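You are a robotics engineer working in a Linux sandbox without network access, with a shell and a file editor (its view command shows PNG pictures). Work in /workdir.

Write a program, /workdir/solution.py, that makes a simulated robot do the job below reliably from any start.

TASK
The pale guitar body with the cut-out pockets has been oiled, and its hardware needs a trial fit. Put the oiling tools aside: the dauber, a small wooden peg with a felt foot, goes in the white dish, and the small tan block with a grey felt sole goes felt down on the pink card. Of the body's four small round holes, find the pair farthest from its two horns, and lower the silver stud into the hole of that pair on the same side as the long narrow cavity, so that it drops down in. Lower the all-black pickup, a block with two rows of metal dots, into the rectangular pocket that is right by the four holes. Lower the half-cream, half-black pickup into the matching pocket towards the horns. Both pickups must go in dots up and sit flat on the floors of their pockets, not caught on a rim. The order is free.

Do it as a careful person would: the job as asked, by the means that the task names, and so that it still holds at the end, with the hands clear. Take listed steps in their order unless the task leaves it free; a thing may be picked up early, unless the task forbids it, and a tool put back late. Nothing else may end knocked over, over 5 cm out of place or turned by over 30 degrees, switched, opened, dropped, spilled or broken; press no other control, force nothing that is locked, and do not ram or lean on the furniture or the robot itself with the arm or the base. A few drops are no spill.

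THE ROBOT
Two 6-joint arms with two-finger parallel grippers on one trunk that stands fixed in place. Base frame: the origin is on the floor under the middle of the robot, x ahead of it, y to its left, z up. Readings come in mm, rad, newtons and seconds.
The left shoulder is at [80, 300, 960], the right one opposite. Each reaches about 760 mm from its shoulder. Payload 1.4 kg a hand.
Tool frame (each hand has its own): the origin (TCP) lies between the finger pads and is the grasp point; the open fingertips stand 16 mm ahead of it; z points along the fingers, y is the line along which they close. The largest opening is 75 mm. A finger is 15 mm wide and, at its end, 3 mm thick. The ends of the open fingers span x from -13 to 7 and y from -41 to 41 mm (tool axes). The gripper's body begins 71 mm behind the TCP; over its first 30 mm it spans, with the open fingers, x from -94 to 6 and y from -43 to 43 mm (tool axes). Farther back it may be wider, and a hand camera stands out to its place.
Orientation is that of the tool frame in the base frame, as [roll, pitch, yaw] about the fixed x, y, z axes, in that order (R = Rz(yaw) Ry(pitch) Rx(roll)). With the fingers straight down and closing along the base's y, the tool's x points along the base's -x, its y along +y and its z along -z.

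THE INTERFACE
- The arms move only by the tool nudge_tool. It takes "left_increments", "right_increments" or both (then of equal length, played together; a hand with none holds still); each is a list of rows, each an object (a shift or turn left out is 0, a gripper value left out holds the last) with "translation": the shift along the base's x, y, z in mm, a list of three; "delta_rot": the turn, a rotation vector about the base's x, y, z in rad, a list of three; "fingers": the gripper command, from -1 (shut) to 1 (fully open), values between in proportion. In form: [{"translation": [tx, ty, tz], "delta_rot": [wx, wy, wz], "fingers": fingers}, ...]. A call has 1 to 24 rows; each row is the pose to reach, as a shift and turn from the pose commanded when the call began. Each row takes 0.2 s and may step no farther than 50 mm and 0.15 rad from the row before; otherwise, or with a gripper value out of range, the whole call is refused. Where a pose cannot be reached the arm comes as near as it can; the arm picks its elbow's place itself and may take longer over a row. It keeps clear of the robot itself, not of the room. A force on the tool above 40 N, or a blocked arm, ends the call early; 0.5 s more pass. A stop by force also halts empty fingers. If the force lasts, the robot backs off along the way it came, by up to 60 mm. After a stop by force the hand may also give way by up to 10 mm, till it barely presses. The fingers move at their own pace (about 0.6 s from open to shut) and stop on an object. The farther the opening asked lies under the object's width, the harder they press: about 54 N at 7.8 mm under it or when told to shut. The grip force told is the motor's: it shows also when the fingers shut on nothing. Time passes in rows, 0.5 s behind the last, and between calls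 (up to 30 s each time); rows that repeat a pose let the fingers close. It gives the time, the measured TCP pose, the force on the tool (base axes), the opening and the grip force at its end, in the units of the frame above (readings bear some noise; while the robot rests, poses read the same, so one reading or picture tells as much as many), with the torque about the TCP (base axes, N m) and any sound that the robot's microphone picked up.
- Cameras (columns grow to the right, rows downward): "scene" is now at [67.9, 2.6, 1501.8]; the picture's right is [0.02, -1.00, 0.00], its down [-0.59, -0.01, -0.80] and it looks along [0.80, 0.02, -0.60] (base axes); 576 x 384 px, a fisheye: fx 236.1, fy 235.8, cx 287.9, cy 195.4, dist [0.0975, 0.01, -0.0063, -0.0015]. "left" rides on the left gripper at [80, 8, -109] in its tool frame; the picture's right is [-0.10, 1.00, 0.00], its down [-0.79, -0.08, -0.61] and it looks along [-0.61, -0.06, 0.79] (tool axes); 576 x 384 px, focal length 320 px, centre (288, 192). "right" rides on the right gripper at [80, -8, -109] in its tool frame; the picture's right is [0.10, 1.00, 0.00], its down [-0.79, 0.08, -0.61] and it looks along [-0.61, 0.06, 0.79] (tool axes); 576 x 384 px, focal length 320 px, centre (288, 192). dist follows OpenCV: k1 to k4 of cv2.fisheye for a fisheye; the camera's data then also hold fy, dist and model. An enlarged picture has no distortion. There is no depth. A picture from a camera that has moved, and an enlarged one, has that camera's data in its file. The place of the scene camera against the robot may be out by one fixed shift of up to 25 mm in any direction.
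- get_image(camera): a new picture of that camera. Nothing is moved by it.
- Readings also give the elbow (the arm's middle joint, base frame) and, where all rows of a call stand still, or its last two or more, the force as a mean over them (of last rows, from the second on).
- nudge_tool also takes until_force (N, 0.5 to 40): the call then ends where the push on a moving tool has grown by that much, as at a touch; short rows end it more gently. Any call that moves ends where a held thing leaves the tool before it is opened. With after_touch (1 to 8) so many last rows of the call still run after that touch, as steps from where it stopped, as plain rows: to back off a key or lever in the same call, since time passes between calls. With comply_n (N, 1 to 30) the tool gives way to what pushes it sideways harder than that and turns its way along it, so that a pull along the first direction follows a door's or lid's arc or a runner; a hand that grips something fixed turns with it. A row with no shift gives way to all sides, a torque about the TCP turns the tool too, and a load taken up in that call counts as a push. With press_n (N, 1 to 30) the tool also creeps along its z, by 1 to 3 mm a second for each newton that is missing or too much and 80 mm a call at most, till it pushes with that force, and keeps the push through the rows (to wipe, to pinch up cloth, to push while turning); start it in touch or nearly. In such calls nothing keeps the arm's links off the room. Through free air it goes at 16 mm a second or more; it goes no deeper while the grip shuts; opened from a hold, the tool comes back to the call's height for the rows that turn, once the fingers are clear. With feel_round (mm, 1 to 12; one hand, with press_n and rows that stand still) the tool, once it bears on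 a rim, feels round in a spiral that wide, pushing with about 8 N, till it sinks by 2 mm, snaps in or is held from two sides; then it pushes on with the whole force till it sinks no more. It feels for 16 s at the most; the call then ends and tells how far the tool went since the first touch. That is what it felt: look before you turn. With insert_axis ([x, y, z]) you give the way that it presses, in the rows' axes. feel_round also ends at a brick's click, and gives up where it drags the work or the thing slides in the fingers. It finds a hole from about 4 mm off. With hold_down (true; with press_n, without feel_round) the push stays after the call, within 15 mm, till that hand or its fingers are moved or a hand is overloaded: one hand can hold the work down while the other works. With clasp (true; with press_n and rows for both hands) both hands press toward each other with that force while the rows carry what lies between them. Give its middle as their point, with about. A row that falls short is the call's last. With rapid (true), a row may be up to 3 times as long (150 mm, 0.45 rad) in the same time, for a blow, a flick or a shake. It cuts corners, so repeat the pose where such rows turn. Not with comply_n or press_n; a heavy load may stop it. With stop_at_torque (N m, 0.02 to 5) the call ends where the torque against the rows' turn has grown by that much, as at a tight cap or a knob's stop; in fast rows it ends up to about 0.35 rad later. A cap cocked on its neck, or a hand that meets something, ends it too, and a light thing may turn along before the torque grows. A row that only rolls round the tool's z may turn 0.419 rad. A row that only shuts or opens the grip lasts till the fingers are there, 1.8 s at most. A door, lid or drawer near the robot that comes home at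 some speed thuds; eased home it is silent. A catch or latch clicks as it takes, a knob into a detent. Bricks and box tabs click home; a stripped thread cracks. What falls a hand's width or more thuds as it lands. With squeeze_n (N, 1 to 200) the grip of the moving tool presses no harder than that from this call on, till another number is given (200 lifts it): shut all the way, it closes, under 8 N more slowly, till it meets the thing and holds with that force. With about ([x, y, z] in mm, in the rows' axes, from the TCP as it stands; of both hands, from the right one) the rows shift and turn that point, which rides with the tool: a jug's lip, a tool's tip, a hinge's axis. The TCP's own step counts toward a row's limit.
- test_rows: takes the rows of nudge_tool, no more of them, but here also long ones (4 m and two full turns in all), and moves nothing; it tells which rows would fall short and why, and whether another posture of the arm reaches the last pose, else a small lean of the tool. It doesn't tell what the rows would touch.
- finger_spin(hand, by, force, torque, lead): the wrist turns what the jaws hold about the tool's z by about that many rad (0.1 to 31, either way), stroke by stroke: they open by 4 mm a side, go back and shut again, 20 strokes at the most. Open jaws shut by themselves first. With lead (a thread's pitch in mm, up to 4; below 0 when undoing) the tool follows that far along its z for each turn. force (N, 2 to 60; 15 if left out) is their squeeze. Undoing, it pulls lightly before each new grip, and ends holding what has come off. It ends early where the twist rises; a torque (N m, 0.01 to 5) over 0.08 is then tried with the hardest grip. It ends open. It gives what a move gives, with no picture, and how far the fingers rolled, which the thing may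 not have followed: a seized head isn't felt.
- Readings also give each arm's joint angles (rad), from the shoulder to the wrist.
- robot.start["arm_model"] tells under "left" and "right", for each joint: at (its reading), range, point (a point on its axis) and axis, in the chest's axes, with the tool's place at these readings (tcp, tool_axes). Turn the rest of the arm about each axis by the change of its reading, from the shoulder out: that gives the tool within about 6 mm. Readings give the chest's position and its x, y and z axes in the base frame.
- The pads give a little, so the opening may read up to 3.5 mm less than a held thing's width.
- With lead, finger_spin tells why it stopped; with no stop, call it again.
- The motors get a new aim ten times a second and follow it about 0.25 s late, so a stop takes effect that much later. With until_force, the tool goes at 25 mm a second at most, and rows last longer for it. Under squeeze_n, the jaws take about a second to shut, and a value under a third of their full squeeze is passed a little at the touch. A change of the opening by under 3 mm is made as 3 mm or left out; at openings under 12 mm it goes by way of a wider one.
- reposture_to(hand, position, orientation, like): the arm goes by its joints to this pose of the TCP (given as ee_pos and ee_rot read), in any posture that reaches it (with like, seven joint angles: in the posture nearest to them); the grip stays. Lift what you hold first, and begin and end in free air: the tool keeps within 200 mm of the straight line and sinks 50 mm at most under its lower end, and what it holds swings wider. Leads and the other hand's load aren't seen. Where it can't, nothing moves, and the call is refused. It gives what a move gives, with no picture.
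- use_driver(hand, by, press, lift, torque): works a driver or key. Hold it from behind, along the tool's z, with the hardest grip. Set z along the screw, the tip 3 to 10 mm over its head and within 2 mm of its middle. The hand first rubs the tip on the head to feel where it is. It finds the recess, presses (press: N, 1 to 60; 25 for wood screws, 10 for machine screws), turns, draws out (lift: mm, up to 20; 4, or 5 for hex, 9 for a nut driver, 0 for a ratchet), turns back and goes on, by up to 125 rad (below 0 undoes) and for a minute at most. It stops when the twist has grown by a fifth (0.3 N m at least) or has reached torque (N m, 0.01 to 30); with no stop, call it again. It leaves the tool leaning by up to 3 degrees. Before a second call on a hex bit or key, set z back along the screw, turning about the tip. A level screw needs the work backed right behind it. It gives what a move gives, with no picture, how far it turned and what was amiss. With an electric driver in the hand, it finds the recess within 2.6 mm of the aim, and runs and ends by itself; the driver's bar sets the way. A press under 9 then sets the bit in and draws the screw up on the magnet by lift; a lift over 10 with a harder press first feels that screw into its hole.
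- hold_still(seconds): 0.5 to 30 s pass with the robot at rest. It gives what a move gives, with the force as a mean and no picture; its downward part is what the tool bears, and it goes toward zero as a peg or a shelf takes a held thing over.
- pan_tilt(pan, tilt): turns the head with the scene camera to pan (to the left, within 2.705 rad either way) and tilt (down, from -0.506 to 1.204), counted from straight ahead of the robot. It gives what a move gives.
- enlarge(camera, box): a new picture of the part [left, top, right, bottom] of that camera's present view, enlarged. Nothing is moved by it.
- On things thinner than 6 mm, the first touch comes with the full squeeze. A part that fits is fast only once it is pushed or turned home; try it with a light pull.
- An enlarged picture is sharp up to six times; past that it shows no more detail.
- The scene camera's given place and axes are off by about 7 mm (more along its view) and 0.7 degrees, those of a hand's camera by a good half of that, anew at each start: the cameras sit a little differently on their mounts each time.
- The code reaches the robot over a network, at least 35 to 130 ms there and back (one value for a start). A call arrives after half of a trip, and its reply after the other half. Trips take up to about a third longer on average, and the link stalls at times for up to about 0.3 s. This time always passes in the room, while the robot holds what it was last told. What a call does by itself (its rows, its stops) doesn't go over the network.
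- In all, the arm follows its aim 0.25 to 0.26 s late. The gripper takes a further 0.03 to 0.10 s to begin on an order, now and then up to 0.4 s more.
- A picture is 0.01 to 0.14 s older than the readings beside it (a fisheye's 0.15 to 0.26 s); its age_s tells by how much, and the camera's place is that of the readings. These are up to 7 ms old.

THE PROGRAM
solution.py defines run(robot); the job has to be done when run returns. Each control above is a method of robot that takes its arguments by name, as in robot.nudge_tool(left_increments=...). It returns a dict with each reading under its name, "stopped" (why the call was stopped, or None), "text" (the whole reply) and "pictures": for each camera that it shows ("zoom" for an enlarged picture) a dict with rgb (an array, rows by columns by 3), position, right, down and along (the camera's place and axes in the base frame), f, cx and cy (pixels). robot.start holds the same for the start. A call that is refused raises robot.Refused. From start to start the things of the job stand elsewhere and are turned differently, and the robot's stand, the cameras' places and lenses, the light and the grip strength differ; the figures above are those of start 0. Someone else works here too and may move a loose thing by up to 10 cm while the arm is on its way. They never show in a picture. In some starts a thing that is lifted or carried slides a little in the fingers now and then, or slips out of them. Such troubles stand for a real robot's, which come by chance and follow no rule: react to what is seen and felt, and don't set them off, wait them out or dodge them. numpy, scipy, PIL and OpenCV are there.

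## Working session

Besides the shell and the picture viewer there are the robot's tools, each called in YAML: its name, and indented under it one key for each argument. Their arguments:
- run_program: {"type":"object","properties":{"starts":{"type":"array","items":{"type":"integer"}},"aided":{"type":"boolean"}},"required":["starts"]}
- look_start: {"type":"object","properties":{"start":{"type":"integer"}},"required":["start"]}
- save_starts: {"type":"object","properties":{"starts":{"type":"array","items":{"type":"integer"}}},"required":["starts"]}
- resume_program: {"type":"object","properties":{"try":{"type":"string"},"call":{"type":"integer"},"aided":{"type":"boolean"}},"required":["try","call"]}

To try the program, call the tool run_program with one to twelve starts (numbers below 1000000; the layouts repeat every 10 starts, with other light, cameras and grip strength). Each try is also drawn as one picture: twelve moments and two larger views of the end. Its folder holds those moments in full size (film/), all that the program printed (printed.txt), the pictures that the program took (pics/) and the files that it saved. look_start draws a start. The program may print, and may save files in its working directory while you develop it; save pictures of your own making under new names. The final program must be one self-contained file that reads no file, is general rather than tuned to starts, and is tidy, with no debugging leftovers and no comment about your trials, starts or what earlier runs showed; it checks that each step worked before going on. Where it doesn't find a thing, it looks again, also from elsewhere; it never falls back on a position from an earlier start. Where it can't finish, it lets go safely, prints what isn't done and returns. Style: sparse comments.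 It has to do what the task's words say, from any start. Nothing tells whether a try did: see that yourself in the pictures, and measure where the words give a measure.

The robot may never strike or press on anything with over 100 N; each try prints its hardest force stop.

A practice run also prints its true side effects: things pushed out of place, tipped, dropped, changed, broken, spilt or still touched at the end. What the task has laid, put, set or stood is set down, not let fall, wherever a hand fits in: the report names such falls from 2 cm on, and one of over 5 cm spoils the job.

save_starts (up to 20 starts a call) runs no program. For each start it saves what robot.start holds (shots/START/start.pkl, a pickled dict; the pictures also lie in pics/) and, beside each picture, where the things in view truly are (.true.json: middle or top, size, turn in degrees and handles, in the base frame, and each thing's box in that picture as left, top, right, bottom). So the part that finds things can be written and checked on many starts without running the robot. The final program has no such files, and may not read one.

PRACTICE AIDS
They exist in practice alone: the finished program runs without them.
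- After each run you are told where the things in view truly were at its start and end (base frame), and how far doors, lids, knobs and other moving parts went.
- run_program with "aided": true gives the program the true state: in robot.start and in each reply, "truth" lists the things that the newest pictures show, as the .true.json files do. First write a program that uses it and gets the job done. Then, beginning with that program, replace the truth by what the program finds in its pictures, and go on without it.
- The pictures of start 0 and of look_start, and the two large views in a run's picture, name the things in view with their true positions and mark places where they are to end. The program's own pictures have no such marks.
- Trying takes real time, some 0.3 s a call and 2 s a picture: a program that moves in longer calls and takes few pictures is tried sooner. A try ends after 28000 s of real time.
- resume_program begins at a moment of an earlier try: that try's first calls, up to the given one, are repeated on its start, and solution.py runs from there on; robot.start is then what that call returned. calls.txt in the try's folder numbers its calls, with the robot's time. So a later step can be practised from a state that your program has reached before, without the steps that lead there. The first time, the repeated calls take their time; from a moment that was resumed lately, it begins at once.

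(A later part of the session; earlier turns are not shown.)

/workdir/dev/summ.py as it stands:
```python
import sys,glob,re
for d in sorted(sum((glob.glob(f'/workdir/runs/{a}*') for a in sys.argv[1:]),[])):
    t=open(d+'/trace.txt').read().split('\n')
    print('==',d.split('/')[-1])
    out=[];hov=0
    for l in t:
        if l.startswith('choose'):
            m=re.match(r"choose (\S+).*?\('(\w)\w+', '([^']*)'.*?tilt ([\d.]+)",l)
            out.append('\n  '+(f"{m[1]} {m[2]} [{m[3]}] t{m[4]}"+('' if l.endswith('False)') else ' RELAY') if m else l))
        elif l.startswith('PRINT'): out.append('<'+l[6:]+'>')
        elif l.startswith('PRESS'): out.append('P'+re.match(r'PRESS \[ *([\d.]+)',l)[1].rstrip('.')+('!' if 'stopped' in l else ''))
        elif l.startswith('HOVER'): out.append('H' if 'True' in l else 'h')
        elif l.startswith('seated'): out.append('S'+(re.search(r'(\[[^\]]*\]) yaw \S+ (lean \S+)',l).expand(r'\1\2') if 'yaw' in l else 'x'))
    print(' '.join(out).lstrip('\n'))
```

run_program:
  starts: [67,68,69,70,71,72,73,74]

```text
start 67: the program ran to its end; ended at 411 s after 353 calls; force stops 0; side effects: none; picture: runs/042_start67/film.png
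truly, at the start (base frame, mm): bridge stud middle [550.0, -250.0, 918.0], turned -90.0 degrees; lower tailpiece hole top [522.0, 28.0, 916.0], turned -15.0 degrees; felt oil dauber middle [564.0, -163.0, 943.0], turned -90.0 degrees; white oil dish middle [497.0, -395.0, 918.0], turned -118.0 degrees; felt waxing block middle [530.0, 140.0, 958.0], turned -90.0 degrees; build card middle [482.0, 449.0, 901.0], turned 67.0 degrees; black pickup middle [612.0, 243.0, 910.0], turned 103.0 degrees; bridge pickup pocket top [563.0, -55.0, 924.0], turned -90.0 degrees; cream striped pickup middle [460.0, -270.0, 910.0], turned -90.0 degrees; neck pickup pocket top [564.0, -153.0, 924.0], turned -90.0 degrees; tool drawer middle [600.0, 370.0, 740.0], slid to 0.0 (shut 0.0, open 360.0); hardware drawer middle [600.0, -410.0, 740.0], slid to 0.0 (shut 0.0, open 360.0); guitar body middle [569.0, -56.0, 921.0], turned -90.0 degrees; drilled stud holder middle [705.0, -400.0, 911.0], turned -108.0 degrees; clamp drawer middle [600.0, -20.0, 740.0], slid to 0.0 (shut 0.0, open 360.0)
truly, at the end (base frame, mm): bridge stud middle [522.0, 28.0, 934.0], turned -62.0 degrees; lower tailpiece hole top [522.0, 28.0, 916.0], turned -15.0 degrees; felt oil dauber middle [499.0, -396.0, 936.0], turned -115.0 degrees; white oil dish middle [497.0, -395.0, 918.0], turned -118.0 degrees; felt waxing block middle [483.0, 448.0, 918.0], turned -113.0 degrees; build card middle [482.0, 449.0, 901.0], turned 67.0 degrees; black pickup middle [565.0, -56.0, 934.0], turned 91.0 degrees; bridge pickup pocket top [563.0, -55.0, 924.0], turned -90.0 degrees; cream striped pickup middle [567.0, -153.0, 934.0], turned -89.0 degrees; neck pickup pocket top [564.0, -153.0, 924.0], turned -90.0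 degrees
truly, parts that move: tool drawer slides from 0 (shut) to 360 (open) mm: 0 at the start, 0 to 0 on the way, 0 at the end; hardware drawer slides from 0 (shut) to 360 (open) mm: 0 at the start, 0 to 0 on the way, 0 at the end; clamp drawer slides from 0 (shut) to 360 (open) mm: 0 at the start, 0 to 0 on the way, 0 at the end; maple board middle fret slides from 0 (shut) to 2 (open) mm: 0 at the start, 0 to 0 on the way, 0 at the end; bench scale tare button slides from 0 (shut) to 2 (open) mm: -0 at the start, -0 to -0 on the way, -0 at the end
Everything is in place.

start 68: the program ran to its end; ended at 409 s after 335 calls; force stops 0; side effects: none; picture: runs/042_start68/film.png
truly, at the start (base frame, mm): lower tailpiece hole top [522.0, 78.0, 916.0], turned -15.0 degrees; felt oil dauber middle [564.0, -113.0, 943.0], turned -90.0 degrees; white oil dish middle [584.0, -450.0, 918.0], turned 3.0 degrees; felt waxing block middle [530.0, 190.0, 958.0], turned -90.0 degrees; build card middle [447.0, 302.0, 901.0], turned 76.0 degrees; black pickup middle [559.0, 351.0, 910.0], turned 31.0 degrees; bridge pickup pocket top [563.0, -5.0, 924.0], turned -90.0 degrees; cream striped pickup middle [460.0, -220.0, 910.0], turned -90.0 degrees; neck pickup pocket top [564.0, -103.0, 924.0], turned -90.0 degrees; hardware drawer middle [600.0, -360.0, 740.0], slid to 0.0 (shut 0.0, open 360.0); tool drawer middle [600.0, 420.0, 740.0], slid to 0.0 (shut 0.0, open 360.0); guitar body middle [569.0, -6.0, 921.0], turned -90.0 degrees; drilled stud holder middle [705.0, -350.0, 911.0], turned -108.0 degrees; clamp drawer middle [600.0, 30.0, 740.0], slid to 0.0 (shut 0.0, open 360.0)
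truly, at the end (base frame, mm): bridge stud middle [522.0, 78.0, 934.0], turned -62.0 degrees; lower tailpiece hole top [522.0, 78.0, 916.0], turned -15.0 degrees; felt oil dauber middle [586.0, -450.0, 936.0], turned -125.0 degrees; white oil dish middle [584.0, -450.0, 918.0], turned 3.0 degrees; felt waxing block middle [449.0, 303.0, 918.0], turned -105.0 degrees; build card middle [447.0, 302.0, 901.0], turned 76.0 degrees; black pickup middle [562.0, -3.0, 934.0], turned 91.0 degrees; bridge pickup pocket top [563.0, -5.0, 924.0], turned -90.0 degrees; cream striped pickup middle [569.0, -105.0, 934.0], turned -88.0 degrees; neck pickup pocket top [564.0, -103.0, 924.0], turned -90.0 degrees; wooden mallet middle [712.0, 555.0, 930.0], turned 88.0 degrees
truly, parts that move: hardware drawer slides from 0 (shut) to 360 (open) mm: 0 at the start, 0 to 0 on the way, 0 at the end; tool drawer slides from 0 (shut) to 360 (open) mm: 0 at the start, 0 to 0 on the way, 0 at the end; clamp drawer slides from 0 (shut) to 360 (open) mm: 0 at the start, 0 to 0 on the way, 0 at the end; maple board middle fret slides from 0 (shut) to 2 (open) mm: 0 at the start, 0 to 0 on the way, 0 at the end; rosewood board middle fret slides from 0 (shut) to 2 (open) mm: 0 at the start, 0 to 0 on the way, 0 at the end; bench scale tare button slides from 0 (shut) to 2 (open) mm: -0 at the start, -0 to -0 on the way, -0 at the end
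Everything is in place.

start 69: the program ran to its end; ended at 429 s after 351 calls; force stops 0; side effects: none; picture: runs/042_start69/film.png
truly, at the start (base frame, mm): bridge stud middle [550.0, -250.0, 918.0], turned -90.0 degrees; lower tailpiece hole top [522.0, 28.0, 916.0], turned -15.0 degrees; felt oil dauber middle [564.0, -163.0, 943.0], turned -90.0 degrees; white oil dish middle [547.0, -370.0, 918.0], turned -52.0 degrees; felt waxing block middle [530.0, 140.0, 958.0], turned -90.0 degrees; build card middle [447.0, 485.0, 901.0], turned -134.0 degrees; black pickup middle [469.0, 287.0, 910.0], turned -159.0 degrees; bridge pickup pocket top [563.0, -55.0, 924.0], turned -90.0 degrees; cream striped pickup middle [460.0, -270.0, 910.0], turned -90.0 degrees; neck pickup pocket top [564.0, -153.0, 924.0], turned -90.0 degrees; tool drawer middle [600.0, 370.0, 740.0], slid to 0.0 (shut 0.0, open 360.0); hardware drawer middle [600.0, -410.0, 740.0], slid to 0.0 (shut 0.0, open 360.0); guitar body middle [569.0, -56.0, 921.0], turned -90.0 degrees; drilled stud holder middle [705.0, -400.0, 911.0], turned -108.0 degrees; clamp drawer middle [600.0, -20.0, 740.0], slid to 0.0 (shut 0.0, open 360.0)
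truly, at the end (base frame, mm): bridge stud middle [522.0, 28.0, 935.0], turned -60.0 degrees; lower tailpiece hole top [522.0, 28.0, 916.0], turned -15.0 degrees; felt oil dauber middle [550.0, -370.0, 936.0], turned -114.0 degrees; white oil dish middle [547.0, -370.0, 918.0], turned -52.0 degrees; felt waxing block middle [448.0, 483.0, 918.0], turned -134.0 degrees; build card middle [447.0, 485.0, 901.0], turned -134.0 degrees; black pickup middle [565.0, -56.0, 934.0], turned -89.0 degrees; bridge pickup pocket top [563.0, -55.0, 924.0], turned -90.0 degrees; cream striped pickup middle [568.0, -153.0, 934.0], turned -89.0 degrees; neck pickup pocket top [564.0, -153.0, 924.0], turned -90.0 degrees
truly, parts that move: tool drawer slides from 0 (shut) to 360 (open) mm: 0 at the start, 0 to 0 on the way, 0 at the end; hardware drawer slides from 0 (shut) to 360 (open) mm: 0 at the start, 0 to 0 on the way, 0 at the end; clamp drawer slides from 0 (shut) to 360 (open) mm: 0 at the start, 0 to 0 on the way, 0 at the end; maple board middle fret slides from 0 (shut) to 2 (open) mm: 0 at the start, 0 to 0 on the way, 0 at the end; rosewood board middle fret slides from 0 (shut) to 2 (open) mm: 0 at the start, 0 to 0 on the way, 0 at the end; bench scale tare button slides from 0 (shut) to 2 (open) mm: -0 at the start, -0 to -0 on the way, -0 at the end
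Everything is in place.

start 70: the program ran to its end; ended at 508 s after 382 calls; force stops 0; side effects: none; picture: runs/042_start70/film.png
truly, at the start (base frame, mm): lower tailpiece hole top [572.0, 28.0, 916.0], turned -15.0 degrees; felt oil dauber middle [614.0, -163.0, 943.0], turned -90.0 degrees; white oil dish middle [670.0, -356.0, 918.0], turned 178.0 degrees; felt waxing block middle [580.0, 140.0, 958.0], turned -90.0 degrees; build card middle [491.0, 444.0, 901.0], turned -108.0 degrees; black pickup middle [562.0, 267.0, 910.0], turned 22.0 degrees; bridge pickup pocket top [613.0, -55.0, 924.0], turned -90.0 degrees; cream striped pickup middle [510.0, -270.0, 910.0], turned -90.0 degrees; neck pickup pocket top [614.0, -153.0, 924.0], turned -90.0 degrees; tool drawer middle [650.0, 370.0, 740.0], slid to 0.0 (shut 0.0, open 360.0); hardware drawer middle [650.0, -410.0, 740.0], slid to 0.0 (shut 0.0, open 360.0); drilled stud holder middle [755.0, -400.0, 911.0], turned -108.0 degrees; guitar body middle [619.0, -56.0, 921.0], turned -90.0 degrees; clamp drawer middle [650.0, -20.0, 740.0], slid to 0.0 (shut 0.0, open 360.0)
truly, at the end (base frame, mm): bridge stud middle [572.0, 28.0, 934.0], turned -62.0 degrees; lower tailpiece hole top [572.0, 28.0, 916.0], turned -15.0 degrees; felt oil dauber middle [674.0, -355.0, 936.0], turned -108.0 degrees; white oil dish middle [670.0, -356.0, 918.0], turned 178.0 degrees; felt waxing block middle [491.0, 443.0, 918.0], turned -108.0 degrees; build card middle [491.0, 444.0, 901.0], turned -108.0 degrees; black pickup middle [614.0, -57.0, 934.0], turned 91.0 degrees; bridge pickup pocket top [613.0, -55.0, 924.0], turned -90.0 degrees; cream striped pickup middle [618.0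, -154.0, 934.0], turned -89.0 degrees; neck pickup pocket top [614.0, -153.0, 924.0], turned -90.0 degrees
truly, parts that move: tool drawer slides from 0 (shut) to 360 (open) mm: 0 at the start, 0 to 0 on the way, 0 at the end; hardware drawer slides from 0 (shut) to 360 (open) mm: 0 at the start, 0 to 0 on the way, 0 at the end; clamp drawer slides from 0 (shut) to 360 (open) mm: 0 at the start, 0 to 0 on the way, 0 at the end; rosewood board middle fret slides from 0 (shut) to 2 (open) mm: 0 at the start, 0 to 0 on the way, 0 at the end; bench scale tare button slides from 0 (shut) to 2 (open) mm: -0 at the start, -0 to -0 on the way, -0 at the end
the black pickup is not where it was
Everything is in place.

start 71: the program ran to its end; ended at 438 s after 356 calls; force stops 0; side effects: none; picture: runs/042_start71/film.png
truly, at the start (base frame, mm): lower tailpiece hole top [522.0, 28.0, 916.0], turned -15.0 degrees; felt oil dauber middle [564.0, -163.0, 943.0], turned -90.0 degrees; felt waxing block middle [530.0, 140.0, 958.0], turned -90.0 degrees; build card middle [460.0, 447.0, 901.0], turned 138.0 degrees; black pickup middle [567.0, 328.0, 910.0], turned -121.0 degrees; bridge pickup pocket top [563.0, -55.0, 924.0], turned -90.0 degrees; cream striped pickup middle [460.0, -270.0, 910.0], turned -90.0 degrees; neck pickup pocket top [564.0, -153.0, 924.0], turned -90.0 degrees; tool drawer middle [600.0, 370.0, 740.0], slid to 0.0 (shut 0.0, open 360.0); hardware drawer middle [600.0, -410.0, 740.0], slid to 0.0 (shut 0.0, open 360.0); guitar body middle [569.0, -56.0, 921.0], turned -90.0 degrees; drilled stud holder middle [705.0, -400.0, 911.0], turned -108.0 degrees; clamp drawer middle [600.0, -20.0, 740.0], slid to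 0.0 (shut 0.0, open 360.0)
truly, at the end (base frame, mm): bridge stud middle [522.0, 28.0, 934.0], turned -60.0 degrees; lower tailpiece hole top [522.0, 28.0, 916.0], turned -15.0 degrees; felt oil dauber middle [503.0, -420.0, 936.0], turned -121.0 degrees; white oil dish middle [501.0, -419.0, 918.0], turned 48.0 degrees; felt waxing block middle [460.0, 447.0, 918.0], turned -43.0 degrees; build card middle [460.0, 447.0, 901.0], turned 138.0 degrees; black pickup middle [564.0, -58.0, 934.0], turned -89.0 degrees; bridge pickup pocket top [563.0, -55.0, 924.0], turned -90.0 degrees; cream striped pickup middle [565.0, -154.0, 934.0], turned -88.0 degrees; neck pickup pocket top [564.0, -153.0, 924.0], turned -90.0 degrees
truly, parts that move: tool drawer slides from 0 (shut) to 360 (open) mm: 0 at the start, 0 to 0 on the way, 0 at the end; hardware drawer slides from 0 (shut) to 360 (open) mm: 0 at the start, 0 to 0 on the way, 0 at the end; clamp drawer slides from 0 (shut) to 360 (open) mm: 0 at the start, 0 to 0 on the way, 0 at the end; maple board middle fret slides from 0 (shut) to 2 (open) mm: 0 at the start, 0 to 0 on the way, 0 at the end; rosewood board middle fret slides from 0 (shut) to 2 (open) mm: 0 at the start, 0 to 0 on the way, 0 at the end; bench scale tare button slides from 0 (shut) to 2 (open) mm: -0 at the start, -0 to -0 on the way, -0 at the end
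Everything is in place.

start 72: the program ran to its end; ended at 412 s after 335 calls; force stops 0; side effects: none; picture: runs/042_start72/film.png
truly, at the start (base frame, mm): bridge stud middle [550.0, -250.0, 918.0], turned -90.0 degrees; lower tailpiece hole top [522.0, 28.0, 916.0], turned -15.0 degrees; felt oil dauber middle [564.0, -163.0, 943.0], turned -90.0 degrees; felt waxing block middle [530.0, 140.0, 958.0], turned -90.0 degrees; build card middle [542.0, 436.0, 901.0], turned -59.0 degrees; black pickup middle [474.0, 311.0, 910.0], turned -49.0 degrees; bridge pickup pocket top [563.0, -55.0, 924.0], turned -90.0 degrees; cream striped pickup middle [460.0, -270.0, 910.0], turned -90.0 degrees; neck pickup pocket top [564.0, -153.0, 924.0], turned -90.0 degrees; tool drawer middle [600.0, 370.0, 740.0], slid to 0.0 (shut 0.0, open 360.0); hardware drawer middle [600.0, -410.0, 740.0], slid to 0.0 (shut 0.0, open 360.0); guitar body middle [569.0, -56.0, 921.0], turned -90.0 degrees; drilled stud holder middle [705.0, -400.0, 911.0], turned -108.0 degrees; clamp drawer middle [600.0, -20.0, 740.0], slid to 0.0 (shut 0.0, open 360.0)
truly, at the end (base frame, mm): bridge stud middle [522.0, 28.0, 934.0], turned -60.0 degrees; lower tailpiece hole top [522.0, 28.0, 916.0], turned -15.0 degrees; felt oil dauber middle [539.0, -421.0, 936.0], turned -118.0 degrees; white oil dish middle [538.0, -420.0, 918.0], turned -34.0 degrees; felt waxing block middle [541.0, 436.0, 918.0], turned -59.0 degrees; build card middle [542.0, 436.0, 901.0], turned -59.0 degrees; black pickup middle [563.0, -54.0, 934.0], turned -89.0 degrees; bridge pickup pocket top [563.0, -55.0, 924.0], turned -90.0 degrees; cream striped pickup middle [565.0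, -153.0, 934.0], turned -89.0 degrees; neck pickup pocket top [564.0, -153.0, 924.0], turned -90.0 degrees; wooden mallet middle [712.0, 505.0, 930.0], turned 88.0 degrees
truly, parts that move: tool drawer slides from 0 (shut) to 360 (open) mm: 0 at the start, 0 to 0 on the way, 0 at the end; hardware drawer slides from 0 (shut) to 360 (open) mm: 0 at the start, 0 to 0 on the way, 0 at the end; clamp drawer slides from 0 (shut) to 360 (open) mm: 0 at the start, 0 to 0 on the way, 0 at the end; maple board middle fret slides from 0 (shut) to 2 (open) mm: 0 at the start, 0 to 0 on the way, 0 at the end; rosewood board middle fret slides from 0 (shut) to 2 (open) mm: 0 at the start, 0 to 0 on the way, 0 at the end; bench scale tare button slides from 0 (shut) to 2 (open) mm: -0 at the start, -0 to -0 on the way, -0 at the end
the felt block is not where it was
Everything is in place.

start 73: the program ran to its end; ended at 400 s after 342 calls; force stops 0; side effects: none; picture: runs/042_start73/film.png
truly, at the start (base frame, mm): lower tailpiece hole top [572.0, 78.0, 916.0], turned -15.0 degrees; felt oil dauber middle [614.0, -113.0, 943.0], turned -90.0 degrees; white oil dish middle [636.0, -332.0, 918.0], turned 49.0 degrees; felt waxing block middle [580.0, 190.0, 958.0], turned -90.0 degrees; build card middle [488.0, 367.0, 901.0], turned -72.0 degrees; bridge pickup pocket top [613.0, -5.0, 924.0], turned -90.0 degrees; cream striped pickup middle [510.0, -220.0, 910.0], turned -90.0 degrees; neck pickup pocket top [614.0, -103.0, 924.0], turned -90.0 degrees; hardware drawer middle [650.0, -360.0, 740.0], slid to 0.0 (shut 0.0, open 360.0); tool drawer middle [650.0, 420.0, 740.0], slid to 0.0 (shut 0.0, open 360.0); guitar body middle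 [619.0, -6.0, 921.0], turned -90.0 degrees; drilled stud holder middle [755.0, -350.0, 911.0], turned -108.0 degrees; clamp drawer middle [650.0, 30.0, 740.0], slid to 0.0 (shut 0.0, open 360.0)
truly, at the end (base frame, mm): bridge stud middle [572.0, 78.0, 934.0], turned -64.0 degrees; lower tailpiece hole top [572.0, 78.0, 916.0], turned -15.0 degrees; felt oil dauber middle [640.0, -330.0, 936.0], turned -112.0 degrees; white oil dish middle [636.0, -332.0, 918.0], turned 49.0 degrees; felt waxing block middle [489.0, 369.0, 918.0], turned -72.0 degrees; build card middle [489.0, 367.0, 901.0], turned -72.0 degrees; black pickup middle [613.0, -6.0, 934.0], turned 92.0 degrees; bridge pickup pocket top [613.0, -5.0, 924.0], turned -90.0 degrees; cream striped pickup middle [615.0, -105.0, 934.0], turned -89.0 degrees; neck pickup pocket top [614.0, -103.0, 924.0], turned -90.0 degrees
truly, parts that move: hardware drawer slides from 0 (shut) to 360 (open) mm: 0 at the start, 0 to 0 on the way, 0 at the end; tool drawer slides from 0 (shut) to 360 (open) mm: 0 at the start, 0 to 0 on the way, 0 at the end; clamp drawer slides from 0 (shut) to 360 (open) mm: 0 at the start, 0 to 0 on the way, 0 at the end; maple board middle fret slides from 0 (shut) to 2 (open) mm: 0 at the start, 0 to 0 on the way, 0 at the end; rosewood board middle fret slides from 0 (shut) to 2 (open) mm: 0 at the start, 0 to 0 on the way, 0 at the end; bench scale tare button slides from 0 (shut) to 2 (open) mm: -0 at the start, -0 to -0 on the way, -0 at the end
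Everything is in place.

start 74: the program ran to its end; ended at 494 s after 381 calls; force stops 0; side effects: none; picture: runs/042_start74/film.png
truly, at the start (base frame, mm): bridge stud middle [600.0, -200.0, 918.0], turned -90.0 degrees; lower tailpiece hole top [572.0, 78.0, 916.0], turned -15.0 degrees; felt oil dauber middle [614.0, -113.0, 943.0], turned -90.0 degrees; felt waxing block middle [580.0, 190.0, 958.0], turned -90.0 degrees; build card middle [502.0, 415.0, 901.0], turned 172.0 degrees; black pickup middle [593.0, 260.0, 910.0], turned 95.0 degrees; bridge pickup pocket top [613.0, -5.0, 924.0], turned -90.0 degrees; cream striped pickup middle [510.0, -220.0, 910.0], turned -90.0 degrees; neck pickup pocket top [614.0, -103.0, 924.0], turned -90.0 degrees; hardware drawer middle [650.0, -360.0, 740.0], slid to 0.0 (shut 0.0, open 360.0); tool drawer middle [650.0, 420.0, 740.0], slid to 0.0 (shut 0.0, open 360.0); guitar body middle [619.0, -6.0, 921.0], turned -90.0 degrees; drilled stud holder middle [755.0, -350.0, 911.0], turned -108.0 degrees; clamp drawer middle [650.0, 30.0, 740.0], slid to 0.0 (shut 0.0, open 360.0)
truly, at the end (base frame, mm): bridge stud middle [572.0, 78.0, 935.0], turned -64.0 degrees; lower tailpiece hole top [572.0, 78.0, 916.0], turned -15.0 degrees; felt oil dauber middle [602.0, -402.0, 936.0], turned -119.0 degrees; white oil dish middle [599.0, -400.0, 918.0], turned 128.0 degrees; felt waxing block middle [503.0, 414.0, 918.0], turned -8.0 degrees; build card middle [502.0, 415.0, 901.0], turned 172.0 degrees; black pickup middle [613.0, -7.0, 934.0], turned 91.0 degrees; bridge pickup pocket top [613.0, -5.0, 924.0], turned -90.0 degrees; cream striped pickup middle [616.0, -104.0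, 934.0], turned -88.0 degrees; neck pickup pocket top [614.0, -103.0, 924.0], turned -90.0 degrees
truly, parts that move: hardware drawer slides from 0 (shut) to 360 (open) mm: 0 at the start, 0 to 0 on the way, 0 at the end; tool drawer slides from 0 (shut) to 360 (open) mm: 0 at the start, 0 to 0 on the way, 0 at the end; clamp drawer slides from 0 (shut) to 360 (open) mm: 0 at the start, 0 to 0 on the way, 0 at the end; maple board middle fret slides from 0 (shut) to 2 (open) mm: 0 at the start, 0 to 0 on the way, 0 at the end; bench scale tare button slides from 0 (shut) to 2 (open) mm: -0 at the start, -0 to -0 on the way, -0 at the end
the black pickup is not where it was
Everything is in place.
```

```bash
cd /workdir/dev; python3 summ.py 042
```

```text
== 042_start67
  dauber r [0.0 0.0] t35.0 
  felt l [0.0 0.2] t30.0 
  cream r [0.0 0.0] t35.0 H S[ -4.7 -96.3 -16.6]lean 0.6 
  black l [0.1 0.3] t35.0 RELAY 
  black r [0.2 0.2] t45.0 H S[ -4.2   0.8 -17.6]lean 1.2 
  stud r [0.1 0.1] t45.0 H P8 P11 
  stud l [0.0 0.0] t35.0 P10 P12 S[-46.7  84.1 -25.4]lean 0.8 <Everything is in place.>
== 042_start68
  dauber r [0.0 0.0] t32.5 
  felt l [0.0 0.0] t30.0 
  cream r [0.0 0.1] t35.0 H S[ -2.8 -98.5 -16.4]lean 0.8 
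  black l [0.7 0.3] t45.0 H S[ -7.4   1.4 -16.9]lean 0.8 
  stud r [0.1 0.2] t45.0 H P8 P11 
  stud l [0.0 0.0] t30.0 P10 P12 P12 P13 S[-46.1  84.1 -25.4]lean 0.7 <Everything is in place.>
== 042_start69
  dauber r [0.0 0.0] t30.0 
  felt l [0.0 0.6] t30.0 
  cream r [0.0 0.0] t30.0 H S[ -3.7 -96.4 -16.5]lean 0.7 
  black l [0.6 0.3] t30.0 RELAY 
  black r [0.1 0.1] t40.0 H S[ -4.2   1.2 -17.9]lean 0.9 
  stud r [0.1 0.1] t40.0 H P8 P11 
  stud l [0.0 0.0] t35.0 P10 P12 P12 P13 S[-46.7  85.5 -24.6]lean 0.4 <Everything is in place.>
== 042_start70
  dauber r [0.2 0.2] t47.5 
  felt l [0.1 0.2] t37.5 
  cream r [0.1 0.1] t42.5 H S[ -4.4 -96.6 -16.6]lean 1.2 
  black l [0.5 0.3] t37.5 RELAY <the black pickup is not where it was> 
  black l [0.8 0.2] t30.0 RELAY 
  black r [0.3 0.3] t50.0 H S[ -5.5  -0.6 -16.8]lean 0.4 
  stud r [0.2 0.2] t50.0 H P8 P11 
  stud l [0.1 0.0] t42.5 P10 P12 P12 P13! S[-46.7  85.7 -25.2]lean 0.4 <Everything is in place.>
== 042_start71
  dauber r [0.0 0.0] t30.0 
  felt l [0.0 0.1] t30.0 
  cream r [0.0 0.0] t30.0 H S[ -7.3 -96.8 -16.2]lean 0.8 
  black l [0.2 0.3] t30.0 RELAY 
  black r [0.1 0.1] t40.0 H S[ -5.1  -0.4 -17.9]lean 1.3 
  stud r [0.1 0.1] t40.0 H P8 P11 
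  stud l [0.0 0.0] t37.5 P10 P12 P12 P13 S[-46.6  85.  -25.1]lean 0.4 <Everything is in place.>
== 042_start72
  dauber r [0.0 0.0] t30.0 
  felt l [0.0 0.0] t30.0 <the felt block is not where it was> 
  felt l [0.4 0.3] t30.0 
  cream r [0.0 0.0] t30.0 H S[ -6.2 -96.6 -16.6]lean 0.7 
  black l [0.6 0.5] t55.0 H S[ -6.6   2.6 -17.1]lean 0.6 
  stud r [0.1 0.1] t40.0 H P8 P11 
  stud l [0.0 0.0] t32.5 P10 P12 P12 S[-46.3  85.2 -25.2]lean 0.5 <Everything is in place.>
== 042_start73
  dauber r [0.1 0.1] t45.0 
  felt l [0.0 0.0] t32.5 
  cream r [0.2 0.2] t47.5 H S[ -6.3 -98.1 -17.2]lean 0.9 
  black l [0.5 0.5] t55.0 H S[ -4.9   0.9 -17.9]lean 0.8 
  stud r [0.4 0.5] t55.0 H P8 P11! 
  stud l [0.0 0.0] t37.5 P10 P12 P12 S[-46.3  85.5 -25.2]lean 0.2 <Everything is in place.>
== 042_start74
  dauber r [0.1 0.1] t42.5 
  felt l [0.0 0.6] t37.5 
  cream r [0.1 0.1] t42.5 H S[ -5.9 -97.6 -16.3]lean 0.9 
  black l [0.0 0.2] t32.5 RELAY <the black pickup is not where it was> 
  black l [0.3 0.2] t30.0 RELAY 
  black r [0.5 0.5] t55.0 H S[ -6.8  -0.4 -17.2]lean 0.9 
  stud r [0.3 0.3] t52.5 H P8 P11! 
  stud l [0.1 0.0] t42.5 P10 P12 P12 S[-46.7  84.6 -24.9]lean 0.5 <Everything is in place.>
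```

View /workdir/runs/042_start74/film.png

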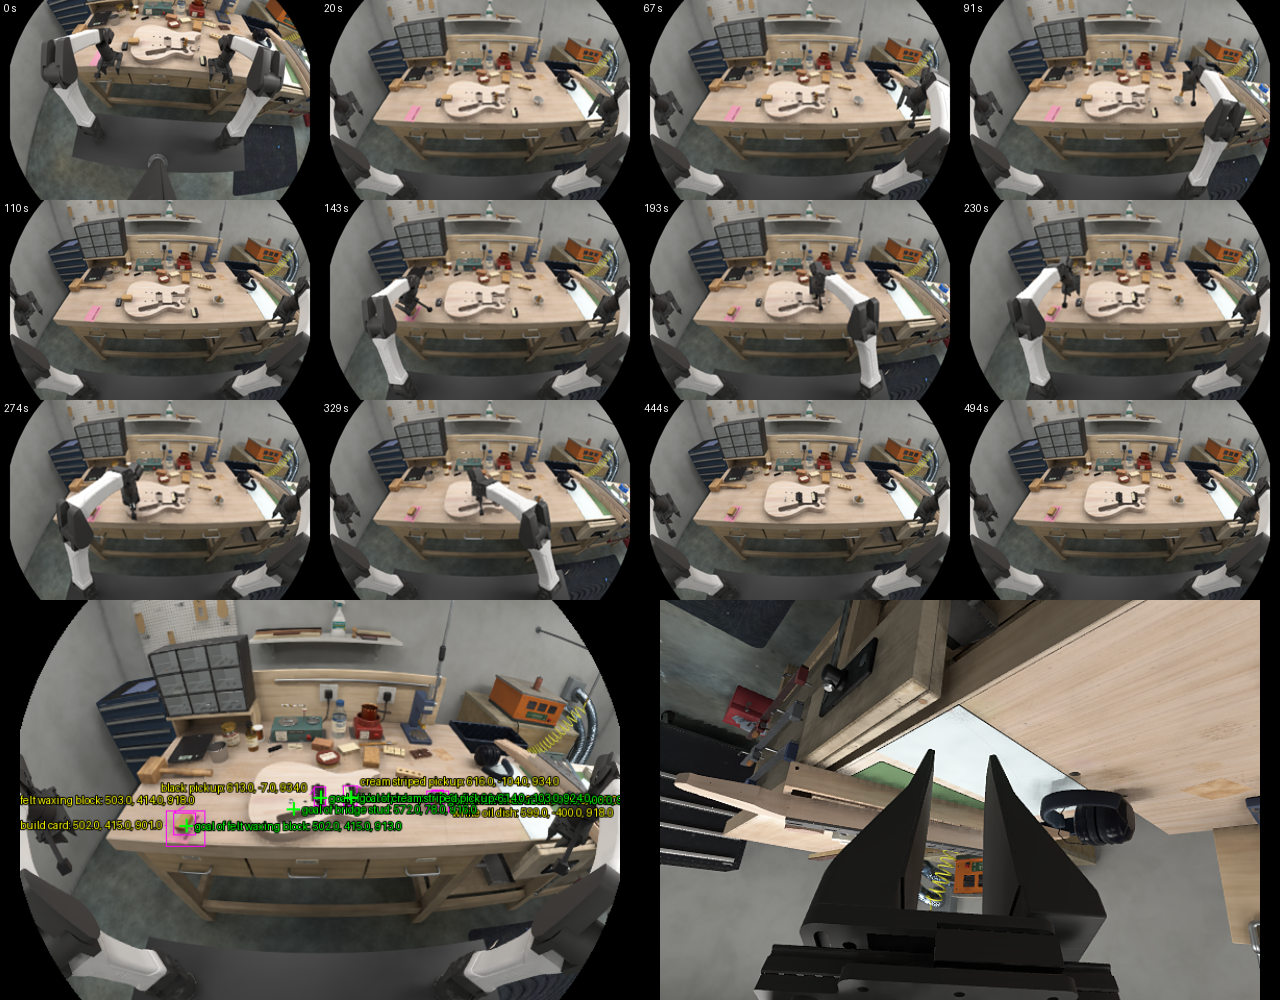

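```bash
cd /workdir/runs; grep -h "^PRESS" 04[012]*/trace.txt | grep stopped | cut -c1-220
```

```text
PRESS [11  4] F [0.0, -1.0, 1.5] stopped in row 11 (right hand): the arm was blocked; the commanded pose is now the measured one 
PRESS [11  4] F [-0.3, 0.1, 1.6] stopped in row 11 (right hand): the arm was blocked; the commanded pose is now the measured one 
PRESS [11  4] F [2.4, 1.7, 1.4] stopped in row 11 (right hand): the arm was blocked; the commanded pose is now the measured one 
PRESS [11  4] F [-0.4, 0.6, 2.2] stopped in row 11 (right hand): the arm was blocked; the commanded pose is now the measured one 
PRESS [13.   4.3] F [0.0, 0.3, 2.3] stopped in row 11 (left hand): the arm was blocked; the commanded pose is now the measured one 
PRESS [11  4] F [1.3, 1.2, 1.0] stopped in row 11 (right hand): the arm was blocked; the commanded pose is now the measured one 
PRESS [11  4] F [0.2, 0.5, 0.9] stopped in row 11 (right hand): the arm was blocked; the commanded pose is now the measured one 
```

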